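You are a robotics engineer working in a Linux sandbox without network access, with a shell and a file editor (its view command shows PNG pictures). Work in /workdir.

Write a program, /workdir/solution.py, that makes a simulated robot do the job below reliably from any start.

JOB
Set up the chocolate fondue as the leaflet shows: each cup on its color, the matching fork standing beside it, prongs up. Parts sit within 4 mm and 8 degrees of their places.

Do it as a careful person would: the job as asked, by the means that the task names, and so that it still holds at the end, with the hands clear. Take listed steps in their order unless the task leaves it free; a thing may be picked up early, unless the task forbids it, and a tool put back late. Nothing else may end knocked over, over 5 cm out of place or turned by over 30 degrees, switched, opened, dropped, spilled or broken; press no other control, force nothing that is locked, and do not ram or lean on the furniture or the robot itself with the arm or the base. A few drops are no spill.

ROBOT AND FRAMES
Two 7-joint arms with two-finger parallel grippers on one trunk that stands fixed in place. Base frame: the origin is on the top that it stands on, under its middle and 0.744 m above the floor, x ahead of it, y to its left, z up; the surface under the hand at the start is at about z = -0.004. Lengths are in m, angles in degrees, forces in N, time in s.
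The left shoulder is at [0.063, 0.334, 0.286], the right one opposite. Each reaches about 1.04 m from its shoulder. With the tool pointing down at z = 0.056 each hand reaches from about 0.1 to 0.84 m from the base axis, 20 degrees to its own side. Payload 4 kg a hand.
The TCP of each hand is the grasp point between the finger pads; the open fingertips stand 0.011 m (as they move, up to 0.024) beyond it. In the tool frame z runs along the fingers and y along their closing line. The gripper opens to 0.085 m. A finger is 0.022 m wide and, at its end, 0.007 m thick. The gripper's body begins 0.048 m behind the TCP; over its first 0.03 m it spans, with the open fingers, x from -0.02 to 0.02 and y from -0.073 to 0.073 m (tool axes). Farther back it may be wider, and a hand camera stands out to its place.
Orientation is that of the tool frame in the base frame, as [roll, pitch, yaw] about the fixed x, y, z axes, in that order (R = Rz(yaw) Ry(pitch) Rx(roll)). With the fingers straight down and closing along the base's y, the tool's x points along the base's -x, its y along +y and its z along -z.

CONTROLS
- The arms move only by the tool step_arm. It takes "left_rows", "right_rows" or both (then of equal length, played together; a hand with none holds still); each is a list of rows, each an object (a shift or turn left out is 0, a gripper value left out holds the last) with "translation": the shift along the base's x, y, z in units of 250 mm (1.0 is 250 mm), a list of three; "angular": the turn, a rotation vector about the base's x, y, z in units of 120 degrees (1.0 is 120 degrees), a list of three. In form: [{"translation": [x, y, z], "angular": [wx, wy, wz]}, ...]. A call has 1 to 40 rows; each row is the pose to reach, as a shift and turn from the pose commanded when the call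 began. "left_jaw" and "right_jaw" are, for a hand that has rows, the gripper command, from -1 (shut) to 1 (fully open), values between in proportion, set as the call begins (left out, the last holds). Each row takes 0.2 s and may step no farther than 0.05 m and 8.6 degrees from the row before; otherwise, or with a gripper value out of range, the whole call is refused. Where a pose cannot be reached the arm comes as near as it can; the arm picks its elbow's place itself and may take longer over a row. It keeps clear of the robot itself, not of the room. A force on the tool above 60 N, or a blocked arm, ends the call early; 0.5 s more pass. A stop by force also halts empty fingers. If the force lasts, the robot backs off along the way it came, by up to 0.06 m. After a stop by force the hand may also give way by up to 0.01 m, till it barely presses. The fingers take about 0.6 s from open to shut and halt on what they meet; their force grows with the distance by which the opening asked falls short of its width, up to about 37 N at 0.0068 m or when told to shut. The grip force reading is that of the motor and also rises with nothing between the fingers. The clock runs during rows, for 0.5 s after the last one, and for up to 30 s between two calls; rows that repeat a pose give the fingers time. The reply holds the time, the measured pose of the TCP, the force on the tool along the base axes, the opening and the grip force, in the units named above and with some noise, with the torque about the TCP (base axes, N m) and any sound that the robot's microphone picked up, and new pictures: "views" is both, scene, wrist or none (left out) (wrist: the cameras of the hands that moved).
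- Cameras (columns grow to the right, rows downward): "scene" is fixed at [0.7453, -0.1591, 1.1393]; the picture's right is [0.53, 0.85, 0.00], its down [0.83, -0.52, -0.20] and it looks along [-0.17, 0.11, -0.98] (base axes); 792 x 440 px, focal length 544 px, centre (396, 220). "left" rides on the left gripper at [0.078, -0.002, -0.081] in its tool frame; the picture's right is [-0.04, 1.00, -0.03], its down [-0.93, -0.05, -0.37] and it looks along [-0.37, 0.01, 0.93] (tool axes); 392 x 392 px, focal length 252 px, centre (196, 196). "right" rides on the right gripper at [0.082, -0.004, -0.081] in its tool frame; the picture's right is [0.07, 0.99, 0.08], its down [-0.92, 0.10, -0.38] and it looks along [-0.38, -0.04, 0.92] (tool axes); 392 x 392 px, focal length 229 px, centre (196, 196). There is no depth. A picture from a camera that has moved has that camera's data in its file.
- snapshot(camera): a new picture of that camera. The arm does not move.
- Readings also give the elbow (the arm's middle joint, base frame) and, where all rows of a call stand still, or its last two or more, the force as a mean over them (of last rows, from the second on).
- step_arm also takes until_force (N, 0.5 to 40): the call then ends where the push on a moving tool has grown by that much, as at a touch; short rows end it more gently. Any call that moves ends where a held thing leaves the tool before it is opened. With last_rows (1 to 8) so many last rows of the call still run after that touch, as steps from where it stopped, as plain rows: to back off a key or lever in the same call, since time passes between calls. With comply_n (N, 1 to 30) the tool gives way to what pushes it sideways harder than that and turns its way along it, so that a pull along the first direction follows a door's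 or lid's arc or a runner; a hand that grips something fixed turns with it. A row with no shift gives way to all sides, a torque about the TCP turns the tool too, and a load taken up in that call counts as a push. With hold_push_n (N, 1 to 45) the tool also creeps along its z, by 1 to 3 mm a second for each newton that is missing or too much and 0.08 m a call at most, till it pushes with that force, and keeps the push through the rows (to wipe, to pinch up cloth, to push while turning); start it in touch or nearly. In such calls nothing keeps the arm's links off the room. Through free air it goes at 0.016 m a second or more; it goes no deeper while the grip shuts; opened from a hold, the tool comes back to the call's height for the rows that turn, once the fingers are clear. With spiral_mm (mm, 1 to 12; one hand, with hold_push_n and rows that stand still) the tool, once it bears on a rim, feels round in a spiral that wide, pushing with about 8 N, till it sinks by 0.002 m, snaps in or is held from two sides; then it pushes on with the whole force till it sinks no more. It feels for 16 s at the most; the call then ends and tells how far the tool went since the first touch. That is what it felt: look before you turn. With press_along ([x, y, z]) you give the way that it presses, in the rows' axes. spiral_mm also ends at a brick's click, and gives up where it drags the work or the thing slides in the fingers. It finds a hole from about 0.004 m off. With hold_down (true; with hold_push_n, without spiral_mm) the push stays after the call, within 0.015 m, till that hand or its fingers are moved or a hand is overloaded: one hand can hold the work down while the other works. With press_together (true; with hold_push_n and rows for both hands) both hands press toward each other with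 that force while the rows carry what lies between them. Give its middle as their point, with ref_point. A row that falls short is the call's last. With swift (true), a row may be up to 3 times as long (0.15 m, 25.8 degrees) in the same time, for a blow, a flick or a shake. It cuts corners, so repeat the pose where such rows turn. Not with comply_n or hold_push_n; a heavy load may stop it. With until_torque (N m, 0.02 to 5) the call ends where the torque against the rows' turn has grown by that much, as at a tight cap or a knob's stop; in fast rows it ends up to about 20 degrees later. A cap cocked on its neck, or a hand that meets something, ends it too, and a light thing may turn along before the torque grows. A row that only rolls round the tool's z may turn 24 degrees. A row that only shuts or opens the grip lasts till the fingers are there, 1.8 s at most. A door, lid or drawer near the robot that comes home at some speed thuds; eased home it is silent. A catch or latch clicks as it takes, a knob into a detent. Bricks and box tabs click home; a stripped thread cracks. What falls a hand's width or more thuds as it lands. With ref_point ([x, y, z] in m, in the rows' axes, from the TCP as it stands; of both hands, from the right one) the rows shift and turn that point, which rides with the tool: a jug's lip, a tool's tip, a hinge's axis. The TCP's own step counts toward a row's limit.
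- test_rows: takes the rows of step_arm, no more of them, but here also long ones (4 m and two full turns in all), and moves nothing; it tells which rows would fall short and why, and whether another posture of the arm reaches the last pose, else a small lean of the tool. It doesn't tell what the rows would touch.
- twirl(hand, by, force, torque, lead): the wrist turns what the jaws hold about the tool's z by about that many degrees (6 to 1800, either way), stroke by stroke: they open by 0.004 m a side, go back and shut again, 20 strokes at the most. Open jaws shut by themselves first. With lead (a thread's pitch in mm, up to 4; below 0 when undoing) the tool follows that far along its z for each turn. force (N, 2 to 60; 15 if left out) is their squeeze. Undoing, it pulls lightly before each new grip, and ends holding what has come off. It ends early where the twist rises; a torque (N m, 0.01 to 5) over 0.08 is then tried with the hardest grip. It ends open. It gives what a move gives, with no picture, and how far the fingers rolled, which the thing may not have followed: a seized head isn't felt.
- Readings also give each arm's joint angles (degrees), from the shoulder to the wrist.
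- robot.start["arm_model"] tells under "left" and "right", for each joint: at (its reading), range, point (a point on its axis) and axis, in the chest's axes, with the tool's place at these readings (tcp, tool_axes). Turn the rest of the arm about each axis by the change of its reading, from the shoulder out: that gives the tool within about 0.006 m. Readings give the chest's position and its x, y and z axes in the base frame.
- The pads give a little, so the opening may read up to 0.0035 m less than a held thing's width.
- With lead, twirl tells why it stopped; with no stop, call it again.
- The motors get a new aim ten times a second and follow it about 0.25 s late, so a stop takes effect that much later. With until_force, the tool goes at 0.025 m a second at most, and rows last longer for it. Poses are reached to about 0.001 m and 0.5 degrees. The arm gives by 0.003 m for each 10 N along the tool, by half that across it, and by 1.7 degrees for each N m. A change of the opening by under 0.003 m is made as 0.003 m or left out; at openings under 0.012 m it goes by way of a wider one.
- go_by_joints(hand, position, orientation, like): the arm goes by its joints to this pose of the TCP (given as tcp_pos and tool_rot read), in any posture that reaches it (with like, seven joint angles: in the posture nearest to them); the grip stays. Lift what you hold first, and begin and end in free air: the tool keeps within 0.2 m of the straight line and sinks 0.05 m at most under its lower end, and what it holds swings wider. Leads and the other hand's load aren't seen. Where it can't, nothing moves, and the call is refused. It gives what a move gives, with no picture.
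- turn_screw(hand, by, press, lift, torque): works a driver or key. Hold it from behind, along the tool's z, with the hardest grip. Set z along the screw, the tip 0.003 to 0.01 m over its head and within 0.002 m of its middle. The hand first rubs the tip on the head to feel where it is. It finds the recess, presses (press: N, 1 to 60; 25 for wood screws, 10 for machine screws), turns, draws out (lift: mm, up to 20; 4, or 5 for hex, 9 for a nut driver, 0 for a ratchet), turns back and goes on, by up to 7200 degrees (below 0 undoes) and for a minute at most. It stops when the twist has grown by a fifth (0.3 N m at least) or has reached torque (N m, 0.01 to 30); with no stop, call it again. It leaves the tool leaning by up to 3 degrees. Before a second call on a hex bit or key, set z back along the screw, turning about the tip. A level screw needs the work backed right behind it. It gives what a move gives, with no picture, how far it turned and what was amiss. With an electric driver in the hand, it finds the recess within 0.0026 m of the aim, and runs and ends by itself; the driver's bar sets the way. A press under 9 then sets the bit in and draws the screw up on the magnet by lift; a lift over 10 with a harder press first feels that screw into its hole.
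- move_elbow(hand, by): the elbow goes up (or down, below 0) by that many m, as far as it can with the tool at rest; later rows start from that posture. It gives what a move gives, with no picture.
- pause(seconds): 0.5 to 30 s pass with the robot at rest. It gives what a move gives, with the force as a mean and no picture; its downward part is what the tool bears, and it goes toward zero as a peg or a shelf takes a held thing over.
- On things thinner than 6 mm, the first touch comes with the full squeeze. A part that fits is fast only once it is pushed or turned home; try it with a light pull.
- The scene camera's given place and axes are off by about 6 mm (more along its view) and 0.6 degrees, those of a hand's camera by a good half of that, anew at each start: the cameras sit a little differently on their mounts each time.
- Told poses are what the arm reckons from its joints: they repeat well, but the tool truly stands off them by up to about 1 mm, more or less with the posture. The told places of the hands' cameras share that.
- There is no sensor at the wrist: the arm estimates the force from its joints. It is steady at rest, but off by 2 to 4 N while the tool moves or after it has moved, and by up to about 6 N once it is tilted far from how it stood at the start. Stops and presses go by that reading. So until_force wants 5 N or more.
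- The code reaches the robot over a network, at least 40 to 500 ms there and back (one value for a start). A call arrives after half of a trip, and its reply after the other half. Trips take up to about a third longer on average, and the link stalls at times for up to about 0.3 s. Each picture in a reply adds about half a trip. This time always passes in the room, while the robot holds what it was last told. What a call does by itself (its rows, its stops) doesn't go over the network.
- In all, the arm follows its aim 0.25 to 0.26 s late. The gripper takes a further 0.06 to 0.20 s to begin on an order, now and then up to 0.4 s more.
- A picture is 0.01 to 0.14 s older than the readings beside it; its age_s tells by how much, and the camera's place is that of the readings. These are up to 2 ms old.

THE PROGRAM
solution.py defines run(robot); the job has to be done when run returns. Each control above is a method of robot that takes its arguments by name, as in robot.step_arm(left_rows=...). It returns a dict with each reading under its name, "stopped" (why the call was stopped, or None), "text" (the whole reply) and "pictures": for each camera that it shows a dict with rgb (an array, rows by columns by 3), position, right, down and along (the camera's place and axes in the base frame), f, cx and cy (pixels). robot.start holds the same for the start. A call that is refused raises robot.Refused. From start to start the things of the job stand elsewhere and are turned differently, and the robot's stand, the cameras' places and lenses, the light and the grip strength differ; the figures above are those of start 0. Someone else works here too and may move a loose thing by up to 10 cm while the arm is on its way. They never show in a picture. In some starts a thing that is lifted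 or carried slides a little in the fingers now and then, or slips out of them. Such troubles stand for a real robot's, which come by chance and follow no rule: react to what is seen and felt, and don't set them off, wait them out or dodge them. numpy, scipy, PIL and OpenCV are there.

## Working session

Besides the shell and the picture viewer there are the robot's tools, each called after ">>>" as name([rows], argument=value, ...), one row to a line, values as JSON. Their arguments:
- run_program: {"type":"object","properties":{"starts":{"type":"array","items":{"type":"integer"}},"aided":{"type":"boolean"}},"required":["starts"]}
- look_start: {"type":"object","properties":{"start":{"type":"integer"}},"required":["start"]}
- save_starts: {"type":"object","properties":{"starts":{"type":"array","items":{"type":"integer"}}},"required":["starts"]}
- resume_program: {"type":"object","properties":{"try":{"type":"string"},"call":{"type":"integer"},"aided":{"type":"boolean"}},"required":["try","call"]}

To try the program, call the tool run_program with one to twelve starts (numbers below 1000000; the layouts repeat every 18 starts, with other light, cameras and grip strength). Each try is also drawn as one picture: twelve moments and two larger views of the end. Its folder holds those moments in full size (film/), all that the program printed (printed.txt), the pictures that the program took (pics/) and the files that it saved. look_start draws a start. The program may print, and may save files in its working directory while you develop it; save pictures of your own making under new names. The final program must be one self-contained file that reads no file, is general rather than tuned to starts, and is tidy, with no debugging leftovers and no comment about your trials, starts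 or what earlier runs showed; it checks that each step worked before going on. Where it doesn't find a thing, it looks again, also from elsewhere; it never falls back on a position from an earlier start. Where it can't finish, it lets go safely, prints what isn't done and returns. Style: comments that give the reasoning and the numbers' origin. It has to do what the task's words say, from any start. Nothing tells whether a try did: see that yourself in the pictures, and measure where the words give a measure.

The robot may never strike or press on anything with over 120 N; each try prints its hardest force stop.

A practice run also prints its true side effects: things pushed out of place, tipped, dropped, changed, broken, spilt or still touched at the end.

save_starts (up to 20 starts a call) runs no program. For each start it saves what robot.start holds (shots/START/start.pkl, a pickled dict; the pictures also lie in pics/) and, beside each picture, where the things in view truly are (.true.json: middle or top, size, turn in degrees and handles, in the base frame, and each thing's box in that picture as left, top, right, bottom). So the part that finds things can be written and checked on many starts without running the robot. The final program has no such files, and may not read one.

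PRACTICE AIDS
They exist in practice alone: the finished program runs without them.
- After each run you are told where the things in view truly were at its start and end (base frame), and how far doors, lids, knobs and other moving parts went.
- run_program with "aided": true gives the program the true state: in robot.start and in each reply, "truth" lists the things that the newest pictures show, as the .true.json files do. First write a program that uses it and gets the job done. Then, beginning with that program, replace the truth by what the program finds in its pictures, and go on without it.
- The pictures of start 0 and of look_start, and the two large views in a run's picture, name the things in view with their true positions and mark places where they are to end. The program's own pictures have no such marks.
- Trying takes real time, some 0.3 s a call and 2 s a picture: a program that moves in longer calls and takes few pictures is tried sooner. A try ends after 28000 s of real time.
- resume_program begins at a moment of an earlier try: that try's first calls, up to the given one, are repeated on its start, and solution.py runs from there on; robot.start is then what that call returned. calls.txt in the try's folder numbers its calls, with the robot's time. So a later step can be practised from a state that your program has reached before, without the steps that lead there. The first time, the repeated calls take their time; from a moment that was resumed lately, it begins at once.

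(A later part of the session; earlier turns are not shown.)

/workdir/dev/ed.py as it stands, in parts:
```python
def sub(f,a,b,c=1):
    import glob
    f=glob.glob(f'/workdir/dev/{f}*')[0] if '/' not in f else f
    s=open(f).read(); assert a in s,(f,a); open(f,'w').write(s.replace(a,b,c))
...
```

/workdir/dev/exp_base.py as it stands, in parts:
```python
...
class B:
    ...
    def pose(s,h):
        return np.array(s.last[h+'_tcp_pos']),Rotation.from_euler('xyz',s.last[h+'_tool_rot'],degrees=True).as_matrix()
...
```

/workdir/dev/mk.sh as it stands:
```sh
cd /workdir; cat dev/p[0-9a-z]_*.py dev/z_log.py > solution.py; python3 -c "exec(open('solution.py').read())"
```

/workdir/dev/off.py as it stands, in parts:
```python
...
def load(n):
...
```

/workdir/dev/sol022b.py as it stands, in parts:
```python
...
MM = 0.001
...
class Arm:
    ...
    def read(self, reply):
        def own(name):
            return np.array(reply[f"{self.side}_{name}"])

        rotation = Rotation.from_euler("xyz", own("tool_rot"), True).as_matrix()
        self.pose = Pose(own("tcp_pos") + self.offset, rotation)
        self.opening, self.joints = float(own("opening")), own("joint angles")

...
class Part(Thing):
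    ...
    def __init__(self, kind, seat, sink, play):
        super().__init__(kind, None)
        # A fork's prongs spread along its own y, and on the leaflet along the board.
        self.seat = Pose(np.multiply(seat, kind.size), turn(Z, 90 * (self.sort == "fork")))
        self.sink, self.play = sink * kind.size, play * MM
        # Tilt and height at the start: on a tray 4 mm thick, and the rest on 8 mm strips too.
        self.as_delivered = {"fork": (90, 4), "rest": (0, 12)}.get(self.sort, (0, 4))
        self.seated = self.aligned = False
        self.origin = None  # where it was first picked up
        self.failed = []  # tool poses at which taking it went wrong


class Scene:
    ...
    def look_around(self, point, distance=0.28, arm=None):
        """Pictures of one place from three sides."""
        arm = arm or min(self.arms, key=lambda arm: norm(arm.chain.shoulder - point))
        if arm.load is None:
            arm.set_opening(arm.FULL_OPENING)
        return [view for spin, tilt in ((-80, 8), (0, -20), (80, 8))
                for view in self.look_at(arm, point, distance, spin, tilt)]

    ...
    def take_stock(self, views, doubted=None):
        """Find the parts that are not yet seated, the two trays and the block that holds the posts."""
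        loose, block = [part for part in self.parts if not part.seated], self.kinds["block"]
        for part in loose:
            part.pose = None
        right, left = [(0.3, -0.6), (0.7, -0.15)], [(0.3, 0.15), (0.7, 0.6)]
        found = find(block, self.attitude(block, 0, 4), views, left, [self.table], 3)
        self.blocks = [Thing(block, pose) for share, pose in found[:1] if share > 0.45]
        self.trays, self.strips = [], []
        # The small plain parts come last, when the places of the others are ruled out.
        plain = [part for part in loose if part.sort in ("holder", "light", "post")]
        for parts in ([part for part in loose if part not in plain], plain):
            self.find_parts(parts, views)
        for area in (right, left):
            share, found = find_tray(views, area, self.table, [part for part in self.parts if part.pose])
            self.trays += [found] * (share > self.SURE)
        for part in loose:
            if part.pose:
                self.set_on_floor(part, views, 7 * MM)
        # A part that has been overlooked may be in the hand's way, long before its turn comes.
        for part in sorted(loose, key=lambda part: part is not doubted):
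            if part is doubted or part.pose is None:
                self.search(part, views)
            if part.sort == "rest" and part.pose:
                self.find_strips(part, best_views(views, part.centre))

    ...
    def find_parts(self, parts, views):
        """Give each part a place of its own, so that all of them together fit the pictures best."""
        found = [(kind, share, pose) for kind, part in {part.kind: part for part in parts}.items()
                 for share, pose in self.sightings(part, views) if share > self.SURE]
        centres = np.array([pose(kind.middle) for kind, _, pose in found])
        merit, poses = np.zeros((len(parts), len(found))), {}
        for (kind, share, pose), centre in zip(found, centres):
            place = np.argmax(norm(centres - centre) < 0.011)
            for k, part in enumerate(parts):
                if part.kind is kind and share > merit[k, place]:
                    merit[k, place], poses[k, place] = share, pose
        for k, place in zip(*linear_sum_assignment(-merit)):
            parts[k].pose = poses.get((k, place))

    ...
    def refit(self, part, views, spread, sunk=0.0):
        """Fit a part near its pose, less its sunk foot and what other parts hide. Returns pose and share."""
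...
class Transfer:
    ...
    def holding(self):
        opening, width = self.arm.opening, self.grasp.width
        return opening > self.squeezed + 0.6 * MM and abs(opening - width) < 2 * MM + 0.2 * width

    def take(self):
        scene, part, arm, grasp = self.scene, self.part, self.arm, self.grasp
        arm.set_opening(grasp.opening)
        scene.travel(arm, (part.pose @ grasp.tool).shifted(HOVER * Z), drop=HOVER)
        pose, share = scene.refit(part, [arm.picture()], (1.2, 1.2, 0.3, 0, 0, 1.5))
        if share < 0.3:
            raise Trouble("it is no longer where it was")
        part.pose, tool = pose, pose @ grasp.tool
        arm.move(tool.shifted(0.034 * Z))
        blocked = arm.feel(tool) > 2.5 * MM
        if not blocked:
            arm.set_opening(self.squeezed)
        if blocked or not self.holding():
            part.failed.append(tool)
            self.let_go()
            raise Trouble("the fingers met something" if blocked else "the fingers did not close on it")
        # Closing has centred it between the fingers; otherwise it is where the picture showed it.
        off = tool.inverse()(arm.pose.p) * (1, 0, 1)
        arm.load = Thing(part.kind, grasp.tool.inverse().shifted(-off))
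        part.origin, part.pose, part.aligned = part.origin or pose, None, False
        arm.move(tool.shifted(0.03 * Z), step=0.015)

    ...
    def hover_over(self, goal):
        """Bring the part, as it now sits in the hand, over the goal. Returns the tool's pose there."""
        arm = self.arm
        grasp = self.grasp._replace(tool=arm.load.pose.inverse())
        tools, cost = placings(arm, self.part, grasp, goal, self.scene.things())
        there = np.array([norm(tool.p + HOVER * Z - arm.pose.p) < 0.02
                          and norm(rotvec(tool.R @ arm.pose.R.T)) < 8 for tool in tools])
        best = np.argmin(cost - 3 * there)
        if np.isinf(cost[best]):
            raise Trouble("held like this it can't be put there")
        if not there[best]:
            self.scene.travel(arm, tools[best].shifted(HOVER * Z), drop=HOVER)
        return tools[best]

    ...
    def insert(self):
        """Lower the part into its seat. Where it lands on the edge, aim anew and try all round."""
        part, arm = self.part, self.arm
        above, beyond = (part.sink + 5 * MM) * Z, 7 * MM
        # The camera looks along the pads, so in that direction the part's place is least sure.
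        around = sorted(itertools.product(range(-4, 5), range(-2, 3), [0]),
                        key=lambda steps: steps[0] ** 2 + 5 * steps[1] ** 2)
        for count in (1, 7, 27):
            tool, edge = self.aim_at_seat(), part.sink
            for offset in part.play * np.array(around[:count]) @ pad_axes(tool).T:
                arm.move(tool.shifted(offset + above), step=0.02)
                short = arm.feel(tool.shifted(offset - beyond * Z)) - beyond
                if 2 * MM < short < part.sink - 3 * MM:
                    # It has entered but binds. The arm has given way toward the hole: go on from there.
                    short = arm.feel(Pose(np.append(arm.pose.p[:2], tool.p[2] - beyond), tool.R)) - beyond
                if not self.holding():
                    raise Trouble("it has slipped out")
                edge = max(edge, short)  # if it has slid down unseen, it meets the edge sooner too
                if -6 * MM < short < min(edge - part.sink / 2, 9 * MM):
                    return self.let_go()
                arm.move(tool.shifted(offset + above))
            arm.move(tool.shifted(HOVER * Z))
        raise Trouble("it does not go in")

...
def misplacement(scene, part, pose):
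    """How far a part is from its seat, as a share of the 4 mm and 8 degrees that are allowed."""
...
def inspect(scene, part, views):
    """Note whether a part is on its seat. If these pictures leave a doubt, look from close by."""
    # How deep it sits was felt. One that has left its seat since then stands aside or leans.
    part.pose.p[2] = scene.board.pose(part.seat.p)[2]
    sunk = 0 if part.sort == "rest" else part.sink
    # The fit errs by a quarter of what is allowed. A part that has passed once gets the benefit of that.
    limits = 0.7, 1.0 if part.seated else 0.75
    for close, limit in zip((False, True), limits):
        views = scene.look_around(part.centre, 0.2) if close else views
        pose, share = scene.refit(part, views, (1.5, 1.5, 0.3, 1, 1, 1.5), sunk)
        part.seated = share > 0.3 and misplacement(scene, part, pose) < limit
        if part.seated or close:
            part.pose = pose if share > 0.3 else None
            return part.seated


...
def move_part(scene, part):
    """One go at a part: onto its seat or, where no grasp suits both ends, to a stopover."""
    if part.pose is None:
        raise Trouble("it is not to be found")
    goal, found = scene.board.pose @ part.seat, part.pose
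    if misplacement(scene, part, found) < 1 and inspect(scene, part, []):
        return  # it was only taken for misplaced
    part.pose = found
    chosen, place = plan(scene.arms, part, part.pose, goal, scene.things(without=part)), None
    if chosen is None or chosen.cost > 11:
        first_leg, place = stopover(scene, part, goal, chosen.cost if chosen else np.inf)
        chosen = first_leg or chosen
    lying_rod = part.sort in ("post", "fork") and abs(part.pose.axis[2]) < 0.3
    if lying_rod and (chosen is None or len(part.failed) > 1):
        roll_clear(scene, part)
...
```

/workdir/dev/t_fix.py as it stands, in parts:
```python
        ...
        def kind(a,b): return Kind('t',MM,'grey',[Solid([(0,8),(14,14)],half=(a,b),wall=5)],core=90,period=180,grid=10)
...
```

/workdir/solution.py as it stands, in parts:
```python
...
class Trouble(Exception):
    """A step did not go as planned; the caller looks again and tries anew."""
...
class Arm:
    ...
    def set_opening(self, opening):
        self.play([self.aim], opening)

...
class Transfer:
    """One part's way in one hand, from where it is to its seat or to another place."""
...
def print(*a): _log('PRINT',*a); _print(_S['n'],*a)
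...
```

```bash
cd /workdir && cat dev/ed.py && cat > /tmp/e1.py <<'EOF'
exec(open('dev/ed.py').read())
sub('p9','''        self.seated = self.aligned = False
''','''        self.seated = self.aligned = self.fallen = False
''')
sub('p9','''        for k, place in zip(*linear_sum_assignment(-merit)):
''','''        merit[[part.fallen for part in parts]] *= 0.9  # of parts that are alike, that is the missing one
        for k, place in zip(*linear_sum_assignment(-merit)):
''')
sub('p9','''        if part.pose:
            part.pose, share = self.refit(part, self.look_around(part.centre, 0.24), (2, 2, 0, 0, 0, 2))
            if share > 0.52:
                return
''','''        guesses = [(part.pose, 0)] * bool(part.pose)
        guesses += [(self.board.pose @ part.seat, part.sunk)] * (part.fallen and not part.failed)
        for part.pose, sunk in guesses:
            close = self.look_around(part.centre, 0.24)
            part.pose, share = self.refit(part, close, (2, 2, 0, 0, 0, 2), sunk)
            if share > 0.52:
                return
''')
sub('p9','''        self.sink, self.play = sink * kind.size, play * MM
''','''        self.sink, self.play = sink * kind.size, play * MM
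        self.sunk = 0 if self.sort == "rest" else self.sink  # hidden by the seat; the rest goes over pins
''')
sub('pb','''    sunk = 0 if part.sort == "rest" else part.sink
''','')
sub('pb','''(1.5, 1.5, 0.3, 1, 1, 1.5), sunk)''','''(1.5, 1.5, 0.3, 1, 1, 1.5), part.sunk)''')
sub('pb','''        arm = self.arm
        if arm.load and self.holding():
            self.part.pose = arm.pose @ arm.load.pose
        arm.load = None
''','''        part, arm = self.part, self.arm
        if arm.load:
            part.fallen = not self.holding()
            part.pose = None if part.fallen else arm.pose @ arm.load.pose
        arm.load = None
''')
sub('pb','''    if misplacement(scene, part, found) < 1 and inspect(scene, part, []):
''','''    if not part.fallen and misplacement(scene, part, found) < 1 and inspect(scene, part, []):
''')
sub('pb','''        part.origin, part.pose, part.aligned = part.origin or pose, None, False
''','''        part.origin, part.pose, part.aligned, part.failed = part.origin or pose, None, False, []
''')
EOF
python3 /tmp/e1.py; cat dev/p5_view.py dev/p6_fit.py
```

```text
def sub(f,a,b,c=1):
    import glob
    f=glob.glob(f'/workdir/dev/{f}*')[0] if '/' not in f else f
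    s=open(f).read(); assert a in s,(f,a); open(f,'w').write(s.replace(a,b,c))
def between(f,a,b,new):
    import glob
    f=glob.glob(f'/workdir/dev/{f}*')[0]; s=open(f).read(); i=s.index(a); j=s.index(b,i) if b else len(s)
    open(f,'w').write(s[:i]+new+s[j:])
# ---------------------------------------------------------------- pictures

def ramp(value, zero, one):
    return np.clip((value - zero) / (one - zero), 0, 1)


def sample(image, pixels):
    """The image's values at these (column, row) places, 0 outside it."""
    flat = pixels.reshape(-1, 2)
    grid = np.zeros((len(flat) // 256 + 1, 256, 2), np.float32)
    grid.reshape(-1, 2)[:len(flat)] = flat
    values = cv2.remap(image, grid, None, cv2.INTER_LINEAR).reshape((-1,) + image.shape[2:])
    return values[:len(flat)].reshape(pixels.shape[:-1] + image.shape[2:])


# Hue, its spread under colour casts, and least saturation. Wood has the hues of the warm three,
# but a saturation under 0.65.
COLOURS = {"red": (-2, 15, 0.6), "orange": (22, 10, 0.66), "yellow": (50, 16, 0.66),
           "green": (125, 40, 0.35), "blue": (218, 28, 0.4), "purple": (288, 35, 0.35)}


class View:
    """A hand camera's picture, with the means to go between it and the room."""

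    def __init__(self, picture, arm):
        self.arm, self.opening = arm, arm.opening
        self.load = [Thing(arm.load.kind, arm.pose @ arm.load.pose)] if arm.load else []
        axes = np.array([picture["right"], picture["down"], picture["along"]]).T
        self.told = Pose(picture["position"], axes)
        self.mount = arm.pose.shifted(-arm.offset).inverse() @ self.told
        self.f, self.centre = picture["f"], np.array([picture["cx"], picture["cy"]]) - 0.5
        self.rgb = cv2.GaussianBlur(np.asarray(picture["rgb"], np.float32), (0, 0), 0.7)
        self.take_calibration()
        # The grey fingers show the colour cast, mixed with some glow from the wooden table.
        fingers = np.median(self.rgb[self.free == 0], 0) + 1
        self.rgb *= (np.array([1.12, 1, 0.83]) * fingers[1] / fingers) ** 0.6

    def take_calibration(self):
        """Work out where the camera truly was, and which of its pixels the hand leaves free."""
        arm, (rows, columns) = self.arm, self.rgb.shape[:2]
        self.pose, self.tints = self.corrected(arm.mount_error, arm.offset), {}
        pixels = np.stack(np.meshgrid(np.arange(columns), np.arange(rows)), -1)
        rays = unit(np.dstack([(pixels - self.centre) / self.f, np.ones((rows, columns))]))
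        self.free = np.ones((rows, columns), np.uint8)
        to_camera = self.mount.nudged(arm.mount_error).inverse()
        palm = arm.balls[:3] * (1, 1, 1, 1.2)
        for *centre, radius in np.vstack([finger_balls(self.opening), palm]):
            centre = to_camera(centre)
            self.free[rays @ centre > np.sqrt(centre @ centre - (radius + MM) ** 2)] = 0

    def corrected(self, mount_error, offset):
        return self.told.nudged(mount_error).shifted(offset)

    def project(self, points, pose=None):
        local = (pose or self.pose).inverse()(points)
        return local[..., :2] / np.maximum(local[..., 2:], 0.01) * self.f + self.centre

    def tint(self, look):
        """For each pixel, from 0 to 255, how well it suits a colour or one of the other looks below."""
        if look not in self.tints:
            hue, saturation, value = cv2.split(cv2.cvtColor(self.rgb, cv2.COLOR_RGB2HSV))
            value = value / np.percentile(value[self.free > 0], 70)
            if look in COLOURS:
                middle, spread, vivid = COLOURS[look]
                tint = (ramp(np.abs(wrap(hue - middle)), spread + 3, spread - 3)
                        * ramp(saturation, vivid - 0.1, vivid + 0.05))
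            elif look == "dark":
                tint = ramp(value, 0.65, 0.4) * ramp(saturation * value, 0.22, 0.1)
            elif look in ("grey", "pale"):
                tint = ramp(saturation, 0.55, 0.25)
            elif look == "wood":
                tint = ramp(np.abs(hue - 38), 22, 12) * ramp(np.abs(saturation - 0.5), 0.28, 0.15)
            else:
                tint = np.ones_like(value)
            self.tints[look] = (255 * tint).astype(np.uint8)
        return self.tints[look]

    def border(self, look, inside, outside):
        """From 0 to 1, how well these pairs of pixels show the border of a thing with that look."""
        a, b = sample(self.rgb, inside), sample(self.rgb, outside)
        own, other = (sample(self.tint(look), pixels) / np.float32(255) for pixels in (inside, outside))
        if look == "pale":  # in any light, the wooden table is warmer in colour than steel or paper
            warmth = [(c[..., 0] - c[..., 2]) / (c.max(-1) + 1) for c in (a, b)]
            return own * ramp(warmth[1] - warmth[0], 0.03, 0.12)
        step = norm(np.maximum(b - a, 0) if look == "dark" else b - a)
        if look in ("grey", "any"):  # steel on steel shows only as a thin line
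            step = np.maximum(step, norm(2 * sample(self.rgb, (inside + outside) / 2) - a - b))
        step = (step / (0.04 * norm(a + b) + 7)) ** 2  # 1 for a step that is just above the grain
        return step / (1 + step) * np.clip(own - 2 * np.maximum(other - own, 0), 0, 1)

    def uncovered(self, things, point=None):
        """The free pixels, less those of the things that are nearer to the camera than the point."""
        free = self.free.copy()
        for thing in things:
            if 0.03 < (thing.centre - self.pose.p) @ self.pose.axis and (
                    point is None or norm(thing.centre - self.pose.p) < norm(point - self.pose.p)):
                for solid in thing.kind.solids:
                    pixels = self.project(thing.pose(solid.points)).round().astype(np.int32)
                    cv2.fillConvexPoly(free, cv2.convexHull(pixels), 0)
        return free

    def without(self, things):
        """The same picture with these things blanked out."""
        view = copy.copy(self)
        view.free = self.uncovered(things)
        return view


# ---------------------------------------------------------------- finding things in pictures

def outline(points, pose, view, most=60):
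    """Evenly spaced ones of these points on their silhouette, with its normals in the picture."""
    pixels = view.project(pose(points))
    hull = cv2.convexHull(pixels.astype(np.float32), returnPoints=False)[:, 0]
    hull = np.append(hull, hull[0])
    sides = np.diff(pixels[hull], axis=0)
    way = np.append(0, np.cumsum(norm(sides) + 1e-9))
    count = int(np.clip(way[-1] / 2.5, 8, most))
    at = (np.arange(count) + 0.5) * way[-1] / count
    on = np.stack([np.interp(at, way, points[hull, k]) for k in range(3)], 1)
    return on, unit(sides[np.searchsorted(way, at) - 1])[:, ::-1] * (1, -1)


def likeness(features, pose, shifts, views, slack=2.0):
    """For each shift of the pose, the share of the features' outlines that the pictures show."""
    shown, visible = np.zeros(len(shifts)), np.full(len(shifts), 10.0)  # a glimpse proves little
    for view, (points, look) in itertools.product(views, features):
        on, normals = outline(points, pose, view, 28)
        pixels = view.project(pose(on) + shifts[:, None])
        free = sample(view.free, pixels)
        shown += np.sum(free * view.border(look, pixels - slack * normals, pixels + slack * normals), 1)
        visible += free.sum(1)
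    return shown / visible


class Edges:
    """The edges that a picture shows across a thing's expected outline, up to reach pixels off."""

    def __init__(self, features, pose, view, free, reach):
        self.view, self.steps = view, np.arange(-reach, reach + 0.1, 0.5)
        columns = []
        for points, look in features:
            on, normals = outline(points, pose, view)
            pixels = view.project(pose(on))
            seen = (sample(free, pixels - 2 * normals) & sample(free, pixels + 2 * normals)) > 0
            on, normals, pixels = on[seen], normals[seen], pixels[seen]
            n = normals[:, None]
            across = pixels[:, None] + n * self.steps[:, None]
            before, here, after = (norm(sample(view.rgb, across + n * (t + 1))
                                        - sample(view.rgb, across + n * (t - 1))) for t in (-0.5, 0, 0.5))
            weights = view.border(look, across - 2 * n, across + 2 * n) * (here > before) * (here >= after)
            summit = (after - before) / np.maximum(2 * here - before - after, 1e-3) / 4
            columns.append((on, pixels, normals, weights, self.steps + np.clip(summit, -0.25, 0.25)))
        self.points, self.pixels, self.normals, self.weights, self.offsets = map(np.vstack, zip(*columns))

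    def moved(self, pose, camera=None):
        """How far outward each point of the outline lies with the thing at this pose."""
        return np.sum((self.view.project(pose(self.points), camera) - self.pixels) * self.normals, 1)

    def nearest(self, moved, width=1.2):
        """Offset and weight of the best edge about that far outward of each point."""
        weights = self.weights * np.exp(-0.5 * ((self.offsets - moved[:, None]) / width) ** 4)
        best = np.arange(len(moved)), weights.argmax(1)
        return self.offsets[best], weights[best]


def fit(features, pose, views, spread, pivot, covers=()):
    """Lay the features' outlines on the pictures' edges. Returns the pose and the share that fits.

    spread is how far the pose may be off: three shifts (mm) along the pivot's axes and three
    turns (degrees) about them. covers are the pictures' usable pixels, if not all free ones."""
    spread = np.append(np.multiply(spread[:3], MM), np.radians(spread[3:]))
    covers = covers or [view.free for view in views]
    random = np.random.default_rng(0)

    def posed(x):
        return pivot.nudged(x[:6] * spread) @ pivot.inverse() @ pose

    def linearised(x, reach):
        edges = [Edges(features, posed(x), view, free, reach) for view, free in zip(views, covers)]
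        slopes = [np.concatenate([e.moved(posed(x + 1e-3 * d)) for e in edges]) / 1e-3 for d in np.eye(7)]
        slopes[6] += 0.3  # a seventh unknown: blur makes an outline some tenths of a pixel wider
        return edges, np.stack(slopes, 1)

    x = np.zeros(7)
    slopes = linearised(x, 1)[1] if views and features else []
    if len(slopes) < 8:
        return pose, 0.0

    # First a random search over the whole spread, since the nearest edge is often a wrong one.
    reach = int(np.clip(2.5 * norm(slopes).max(), 3, 40))
    edges, slopes = linearised(x, reach)
    table = np.pad(np.vstack([e.weights for e in edges]), ((0, 0), (4, 4)))
    table = ndimage.grey_dilation(table, structure=-np.abs(np.arange(-3.0, 4))[None] ** 2 / 12)
    tries = x[None]
    for width in (1.0, 0.4, 0.15, 0.05):
        tries = np.vstack([tries, np.resize(tries, (1500, 7)) + width * random.normal(size=(1500, 7))])
        column = np.clip(np.rint(2 * (tries @ slopes.T + reach) + 4), 0, table.shape[1] - 1).astype(int)
        merit = table[np.arange(len(table)), column].mean(1) - 0.008 * np.sum(tries ** 2, 1)
        tries = tries[np.argsort(-merit)[:12]]
    x = tries[0]

    # Then least squares. Neighbouring points err alike, so each counts as good to 1 pixel only.
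    for _ in range(3):
        edges, slopes = linearised(x, 3)
        offsets, weights = np.hstack([e.nearest(np.full(len(e.points), 0.3 * x[6])) for e in edges])
        weighted = slopes.T * weights
        x = x + np.linalg.solve(weighted @ slopes + np.eye(7), weighted @ (offsets - 0.3 * x[6]) - x)
    return posed(x), float(weights.sum() / (len(weights) + 4))


def best_views(views, point, most=6):
    """The nearest of the views that show this point."""
    showing = [view for view in views if sample(view.free, view.project(point))]
    return sorted(showing, key=lambda view: norm(view.pose.p - point))[:most]


def candidates(kind, attitude, spins, views, area, others, count):
    """Sweep a thing in this attitude over the area. Returns its likeliest distinct poses."""
    step = kind.grid
    xs, ys = (np.arange(low, high, step) for low, high in zip(*area))
    places = np.stack(np.meshgrid(xs, ys, [0.0]), -1).reshape(-1, 3)
    tinted, visible = np.zeros((2, len(places)))
    for view, point in itertools.product(views, attitude(kind.core)):
        pixels = view.project(places + point)
        tinted += sample(view.tint(kind.look) * view.free, pixels) / 255
        visible += sample(view.free, pixels)
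    # One picture alone can't tell a thing on the table from one on the floor far behind it.
    places = places[tinted > np.maximum(0.4 * visible, 1.1 * len(kind.core))]
    foot = attitude(kind.middle) * (1, 1, 0) + Z * attitude.p[2]
    places = places[gaps(others, (places + foot + Z * 4 * MM)[:, None]).min(1) > 0]

    # Within a tile of 20 grid steps a thing shows a camera much the same silhouette.
    tiles = np.floor(places / (20 * step)) @ (1, 1000, 0)
    found = []
    for tile in np.unique(tiles):
        here = places[tiles == tile]
        middle = here.mean(0)
        near = best_views(views, attitude(kind.middle) + middle)
        for spin in spins:
            pose = Pose(middle, turn(Z, spin)) @ attitude
            merit = likeness(kind.features, pose, here - middle, near, step / (1.4 * MM))
            found += [(merit[k], pose.shifted(here[k] - middle)) for k in np.argsort(-merit)[:12]]
    distinct = []
    for _, pose in sorted(found, key=merit_of, reverse=True):
        if all(norm(pose(kind.middle) - other(kind.middle)) > 4 * step for other in distinct):
            distinct.append(pose)
            if len(distinct) == count:
                break
    return distinct


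def find(kind, attitude, views, area, others, count=5):
    """Where things of this kind may stand or lie in this attitude, as (share that fits, pose)."""
    leaning = abs(attitude.axis[2]) < 0.99
    period = 360 if leaning else kind.period
    stride = np.degrees(1.2 * kind.grid / norm(kind.solids[0].points - kind.middle).max())
    loose = 0.7 * kind.grid / MM
    found = []
    for pose in candidates(kind, attitude, np.arange(0, period or 1, stride), views, area, others, count):
        near = best_views(views, pose(kind.middle))
        spread = loose, loose, 2, 0, 0, stride * bool(period)
        pose, share = fit(kind.features, pose, near, spread, Pose(pose(kind.middle)))
        if kind.pointer:
            if kind.name == "pot":
                ways = [pose @ Pose(R=turn(Z, spin)) for spin in range(0, 360, 2)]
            else:
                ways = [pose, pose @ Pose(2 * kind.middle, turn(Y, 180))]
            pose = max(ways, key=lambda way: likeness(kind.pointer, way, np.zeros((1, 3)), near, 1.3))
            spread = 4, 4, 0.5, 0, 0, 3
            pose = fit(kind.features + kind.pointer, pose, near, spread, Pose(pose(kind.middle)))[0]
        if len(near) > 1 and gaps(others, pose(kind.middle)[None]).min() > 0:
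            found.append((share, pose))
    return sorted(found, key=merit_of, reverse=True)


def find_tray(views, area, table, parts):
    """Trays differ by up to 10 cm, so find a usual one and then move each side onto the true rim."""
    found, usual = [(0, None)], tray((147, 112))
    covers = [view.uncovered(parts) for view in views]
    for _, pose in find(usual, table.pose, views, area, [table], 4)[:2]:
        pose.p[2], corner, sides = table.pose.p[2], usual.skin.max(0), []
        for k in range(4):
            side, changes = pose @ Pose(R=turn(Z, 90 * k)), np.arange(-0.05, 0.11, MM)
            along = np.outer(np.linspace(-0.8, 0.8, 15), corner[1 - k % 2] * Y) + corner[2] * Z
            rim = np.outer(corner[k % 2] + changes, X)[:, None] + along
            shown, visible = 0, 10
            for view, cover in zip(views, covers):
                inside, outside = (view.project(side(rim + way * 2.5 * MM * X)) for way in (-1, 1))
                free = sample(cover, inside) & sample(cover, outside)
                shown, visible = shown + free * view.border("pale", inside, outside), visible + free.sum(1)
            merit = ndimage.uniform_filter(shown.sum(1) / visible, 5) - 2 * np.abs(changes)
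            sides.append(corner[k % 2] + changes[merit.argmax()])
        high, low = np.reshape(sides, (2, 2))
        kind, pose = tray((high + low) / 2 / MM - 14), pose @ Pose(np.append(high - low, 0) / 2)
        pose, share = fit(kind.features, pose, best_views(views, pose.p), (1, 1, 0, 0, 0, 0.5), pose)
        found.append((share, Thing(kind, pose)))
    return max(found, key=merit_of)
```

```bash
cd /workdir && cat dev/p7_board.py dev/p8_kinds.py; cat dev/rec.py
```

```text
# ---------------------------------------------------------------- the board

# Places on the board's top from its middle, in mm at full size. Its x runs along it.
WELLS = np.array([(end * 111.6, side * 64, 0) for end in (-1, 1) for side in (1, 0, -1)])
FORK_HOLES = np.array([(end * 161, side * 64, 0) for end in (-1, 1) for side in (1, 0, -1)])
POST_HOLES = np.array([(end * 46, side * 46, 0) for end in (-1, 1) for side in (1, -1)])


def hole_features(size, holes=np.vstack([FORK_HOLES, POST_HOLES])):
    return [((circle(6.2) + hole) * size, "dark") for hole in holes]


def locate_board(views, area, heights, size):
    """Find the six spots of colour, each at its height. Returns a rough pose, their order and the merit."""
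    step = 4 * MM
    xs, ys = (np.arange(low, high, step) for low, high in zip(*area))
    places = np.stack(np.meshgrid(xs, ys, [0.0], indexing="ij"), -1)[:, :, 0]
    tints, visible = np.zeros((2, len(COLOURS)) + places.shape[:2])
    for view, (k, colour) in itertools.product(views, enumerate(COLOURS)):
        pixels = view.project(places + heights[colour] * Z)
        tints[k] += sample(view.tint(colour) * view.free, pixels) / 255
        visible[k] += sample(view.free, pixels)
    # A spot is 7 steps across, with other colours around it.
    spots = ndimage.uniform_filter(tints / (visible + 0.1), (1, 7, 7))
    spots = spots - ndimage.uniform_filter(spots, (1, 17, 17))
    any_spot, found = spots.max(0), []
    for spin in np.arange(0, 180, 1.5):
        cells = np.rint(WELLS * size @ turn(Z, spin).T / step).astype(int)[:, :2]
        merit = np.mean([np.roll(any_spot, -cell, (0, 1)) for cell in cells], 0)
        at = np.unravel_index(merit.argmax(), merit.shape)
        found.append((merit[at], Pose(places[at], turn(Z, spin)), (cells + at) % merit.shape))
    merit, pose, cells = max(found, key=merit_of)
    order = linear_sum_assignment(-spots[:, cells[:, 0], cells[:, 1]].T)[1]
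    colours = [list(COLOURS)[k] for k in order]
    if WELLS[colours.index("yellow"), 1] > 0:  # the leaflet has the pot's handle on yellow's side
        pose, colours = spun(pose, 180, pose.p), colours[::-1]
    return pose, colours, merit


def calibrate(arms, views, board, size):
    """From the board's holes in many pictures: its pose, the set's size and the cameras' errors.

    Returns the pose, the size and the share of the holes' outlines that then fit."""
    def unpack(x):
        offsets = np.zeros(3), x[17:20]
        return (board.nudged([*x[:3], 0, 0, x[3]]), 1 + x[4],
                {arm: (x[5 + 6 * k:11 + 6 * k], offsets[k]) for k, arm in enumerate(arms)})

    def misfit(x):
        pose, scale, errors = unpack(x)
        pose = Pose(pose.p, pose.R * scale)
        return np.concatenate([x / prior] + [
            (e.moved(pose, e.view.corrected(*errors[e.view.arm])) - offsets) * np.sqrt(weights)
            for e, offsets, weights in matches])

    prior = np.array([0.02] * 3 + [0.1, 0.1] + ([0.004] * 3 + [0.007] * 3) * 2 + [0.001] * 3)
    features, x = hole_features(size), np.zeros(20)
    for spread in ((5, 5, 8, 0.5, 0.5, 2), (1, 1, 1, 0.2, 0.2, 0.3)):
        pose, scale, _ = unpack(x)
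        matches = []
        for view in best_views(views, pose.p, len(views)):
            own, share = fit(features, Pose(pose.p, pose.R * scale), [view], spread, pose)
            if share > 0.4:
                edges = Edges(features, own, view, view.free, 3)
                matches.append((edges, *edges.nearest(edges.moved(own))))
        x = least_squares(misfit, x, loss="cauchy", x_scale=prior).x
        pose, scale, errors = unpack(x)
        for arm in arms:
            arm.correct(*errors[arm])
        for view in views:
            view.take_calibration()
    residuals = np.abs(misfit(x)[len(x):])
    return pose, size * scale, np.sum(residuals < 1) / (len(residuals) + 200)


# ---------------------------------------------------------------- the things of the set

class Kind:
    """The shape and looks of one sort of thing. Its frame stands on the middle of its foot.

    Figures are given in mm at full size; size is the length of such a millimetre in this set.
    The first solid's silhouette and the rims find the thing; a second solid tells which way it
    points, out of the ways that the first leaves open."""

    def __init__(self, name, size, look, solids, rims=(), core=0, period=0, grid=3):
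        self.name, self.size, self.look, self.grid = name, size, look, grid * MM
        self.sort = name.split()[-1]
        self.period = period  # the span of headings that need telling apart; 0 if it is round
        self.solids = [solid.scaled(size) for solid in solids]
        body = self.solids[0]
        self.features = [(body.points, look)]
        self.features += [(circle(r, z) * size, look if look in COLOURS else "any") for r, z in rims]
        self.pointer = [(solid.points, "any") for solid in self.solids[1:2]]
        self.radius = norm(body.points[:, :2]).max()
        self.middle = (body.points.min(0) + body.points.max(0)) / 2
        self.core = self.middle + circle(core * size, 0, 6 if core else 1)  # these show its look
        self.skin = np.vstack([solid.skin() for solid in self.solids])
        self.extent, self.height = norm(self.skin).max(), self.skin[:, 2].max()

    def distance(self, points):
        return np.min([solid.distance(points) for solid in self.solids], 0)


class Thing:
    def __init__(self, kind, pose):
        self.kind, self.pose, self.sort = kind, pose, kind.sort

    @property
    def centre(self):
        return self.pose(self.kind.middle)


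def tray(half):
    return Kind("tray", MM, "pale", [Solid([(0, 8), (13.5, 14)], half=half, wall=5)],
                core=90, period=180, grid=10)


def catalogue(size):
    handle = Pose((0, -52, 45), turn(X, 88))
    sheet = Pose(5 * Z, turn(Y, 60)) @ Pose((-148, 0, 0))
    kinds = [
        Kind("table", MM, "any", [Solid([(-50, 0), (0, 0)], half=(2000, 2000))]),
        Kind("board", size, "any", [Solid([(-24, 10), (0, 10)], half=(170, 90))]),
        Kind("pillar", MM, "any", [Solid([(0, 65), (360, 75)])]),
        Kind("leaflet", MM, "pale", [Solid([(-3, 1), (0, 1)], half=(148, 210), place=sheet)],
             period=90, grid=15),
        Kind("block", size, "wood", [Solid([(0, 4), (16, 4)], half=(32, 32))], period=90),
        Kind("strip", size, "wood", [Solid([(0, 1), (8, 1)], half=(55, 3))]),
        Kind("holder", size, "grey", [Solid([(0, 23), (17, 23)])], rims=[(23.2, 16.5), (20.1, 16.5)]),
        Kind("tea light", size, "grey", [Solid([(0, 19), (15.6, 19)])], rims=[(19, 15.6)]),
        Kind("post", size, "dark", [Solid([(0, 6), (73, 6), (74, 3.2), (81, 3.2), (84, 1.5)])], grid=2.5),
        Kind("rest", size, "dark", [Solid([(0, 9), (8, 9)], half=(49, 49), bore=37)],
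             rims=[(37, 8)], core=47, period=90, grid=4),
        Kind("pot", size, "grey", [Solid([(0, 34), (8, 37), (9, 48), (14, 51.5), (62, 53)], wall=5),
                                   Solid([(0, 9), (51, 10.5)], place=handle)],
             rims=[(53, 62), (49, 62)], core=50, grid=5),
    ]
    for colour in COLOURS:
        kinds.append(Kind(colour + " cup", size, colour, [Solid([(0, 19.9), (35, 25.5), (36, 24.7)])],
                          rims=[(23, 36)], core=18))
        kinds.append(Kind(colour + " fork", size, colour, [
            Solid([(0, 4.9), (1, 5.9), (84, 5.9), (85, 4.9)]), Solid([(85, 1.3), (160, 1.3)]),
            Solid([(160, 4), (190, 4)])]))
    return {kind.name: kind for kind in kinds}


exec(open('dev/off.py').read())
import os
class Rec:
    """views of a recorded try; cal() calibrates on the survey pictures"""
    def __init__(s,d):
        s.d=d=d if '/' in d else 'runs/'+d.replace('_','_start'); s.R=pickle.load(open(d+'/rec.pkl','rb'))
        s.arms=[Arm(NS(start=s.R[0][2]),x) for x in('left','right')]
        s.shots=[n for n,r in enumerate(s.R) if r[0]=='snapshot']
        s.files=dict(zip(s.shots,sorted(glob.glob(d+'/pics/*.png'),key=lambda f:int(f.split('/')[-1].split('_')[0]))[3:]))
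        s.first=min([n for n,r in enumerate(s.R) if any(k.endswith('_jaw') and v<.99 for k,v in r[1].items())]+[9999])
    def view(s,n):
        name,k,rep=s.R[n]; c=k['camera']; a=s.arms[c=='right']; a.read(next(r[2] for r in s.R[n::-1] if c+'_tool_rot' in r[2]))
        rgb=cv2.imread(s.files[n])[...,::-1]
        v=View(dict(rep['pictures'][c],rgb=rgb),a); v.raw=rgb; v.n=n; v.truth=rep.get('truth'); v.tool=a.pose; v.opening=a.opening; return v
    def survey_views(s): return [s.view(n) for n in s.shots if n<s.first]
    def cal(s):
        f=s.d+'/cal.pkl'
        if not os.path.exists(f):
            V=s.survey_views(); size=.965*MM
            b,col,m=locate_board(V,Scene.AREA,dict.fromkeys(COLOURS,.012),size)[:3]; b,size,sh=calibrate(s.arms,V,b.shifted(18*MM*Z),size)
            pickle.dump((b.p,b.R,size,col,[(a.mount_error,a.offset) for a in s.arms]),open(f,'wb'))
        p,R,s.size,s.colours,e=pickle.load(open(f,'rb')); s.board=Pose(p,R); s.K=catalogue(s.size); s.table=p[2]-24*s.size
        for a,x in zip(s.arms,e): a.correct(*x)
        return s
def draw(v,things=(),z=2):
    im=cv2.resize(v.raw[...,::-1],None,fx=z,fy=z,interpolation=cv2.INTER_CUBIC); im=(255*(im/255.)**.7).astype('u1')
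    for k,p in things:
        if (p(k.middle)-v.pose.p)@v.pose.axis<.03: continue
        for pts,look in k.features+k.pointer:
            on,n=outline(pts,p,v); uv=v.project(p(on))
            for u,f in zip(uv,sample(v.free,uv)):
                if np.abs(u).max()<2000: cv2.circle(im,tuple(((u+.5)*z-.5).round().astype(int).tolist()),1,(255,255,0) if f else (0,0,255),-1)
    cv2.putText(im,str(getattr(v,'n','')),(2,14),0,.5,(0,255,255),1)
    return im
def crop(v,k,p,size=300,pad=25,look=None):
    """outline points coloured by the weight they get"""
    uv=v.project(p(k.solids[0].points)); c=(uv.min(0)+uv.max(0))/2; h=min((uv.max(0)-uv.min(0)).max()/2+pad,200); z=size/2/h
    M=np.array([[z,0,size/2-z*c[0]],[0,z,size/2-z*c[1]]]); im=cv2.warpAffine(np.ascontiguousarray(v.raw[...,::-1]),M,(size,size),flags=cv2.INTER_CUBIC); im=(255*(im/255.)**.7).astype('u1')
    e=Edges(k.features,p,v,v.free,3); o,w=e.nearest(np.full(len(e.points),.2))
    for u,ww in zip(e.pixels@M[:,:2].T+M[:,2],w): cv2.circle(im,tuple(u.round().astype(int).tolist()),2,(0,int(255*ww),int(255*(1-ww))),-1)
    cv2.putText(im,f"{v.arm.side[0]}{getattr(v,'n','')} {w.mean() if len(w) else 0:.2f}",(2,14),0,.5,(0,255,255),1)
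    return im
def scenefile(n):
    size,fx,parts=pickle.load(open(f'dev/scene{n}.pkl','rb')); K=catalogue(size)
    return [(K[nm],Pose(*p)) for nm,p,*_ in parts if p]
```

```bash
cd /workdir && grep -n "fallen\|\.sunk" dev/p*.py
```

```text
dev/p9_scene.py:11:        self.sunk = 0 if self.sort == "rest" else self.sink  # hidden by the seat; the rest goes over pins
dev/p9_scene.py:14:        self.seated = self.aligned = self.fallen = False
dev/p9_scene.py:180:        merit[[part.fallen for part in parts]] *= 0.9  # of parts that are alike, that is the missing one
dev/p9_scene.py:207:        """Find a part that may have fallen: first roughly in these pictures, then from close by."""
dev/p9_scene.py:209:        guesses += [(self.board.pose @ part.seat, part.sunk)] * (part.fallen and not part.failed)
dev/pb_job.py:114:            part.fallen = not self.holding()
dev/pb_job.py:115:            part.pose = None if part.fallen else arm.pose @ arm.load.pose
dev/pb_job.py:166:        pose, share = scene.refit(part, views, (1.5, 1.5, 0.3, 1, 1, 1.5), part.sunk)
dev/pb_job.py:184:    """A fallen part has come to rest against something: roll it off, shut fingertips on its back."""
dev/pb_job.py:211:    if not part.fallen and misplacement(scene, part, found) < 1 and inspect(scene, part, []):
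```

```bash
cd /workdir && cat > /tmp/e2.py <<'EOF'
exec(open('dev/ed.py').read())
sub('pb','''            part.pose = None if part.fallen else arm.pose @ arm.load.pose
''','''            # Until a fallen part is found, the arms keep off its seat, where it may stand.
            part.pose = self.scene.board.pose @ part.seat if part.fallen else arm.pose @ arm.load.pose
''')
EOF
python3 /tmp/e2.py
cat > dev/z_drop2.py <<'EOF'

# ================= development only: let go of some parts over their seats to practise the recovery
_D={}
_aim=Transfer.aim_at_seat
def _drop(t):
    a=t.arm
    if not _D:
        r=np.random.default_rng(int(a.robot.start['pictures']['left']['rgb'].sum()))
        _D.update({'post':int(r.integers(4)),'cup' if r.random()<.4 else 'fork':int(r.integers(6)),str(r.choice(['holder','light','rest','pot'])):0})
    tool=_aim(t); s=t.part.sort
    if s in _D:
        _D[s]-=1
        if _D[s]==-1:
            print('DROP',a.load.kind.name,a.pose.p.round(3))
            a.set_opening(a.opening+.012); a.set_opening(0); raise Trouble('dropped')
    return tool
Transfer.aim_at_seat=_drop
EOF
sh dev/mk.sh; cat dev/z_drop2.py >> solution.py; python3 -c "import ast;ast.parse(open('solution.py').read())"
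```

```text
(no output)
```

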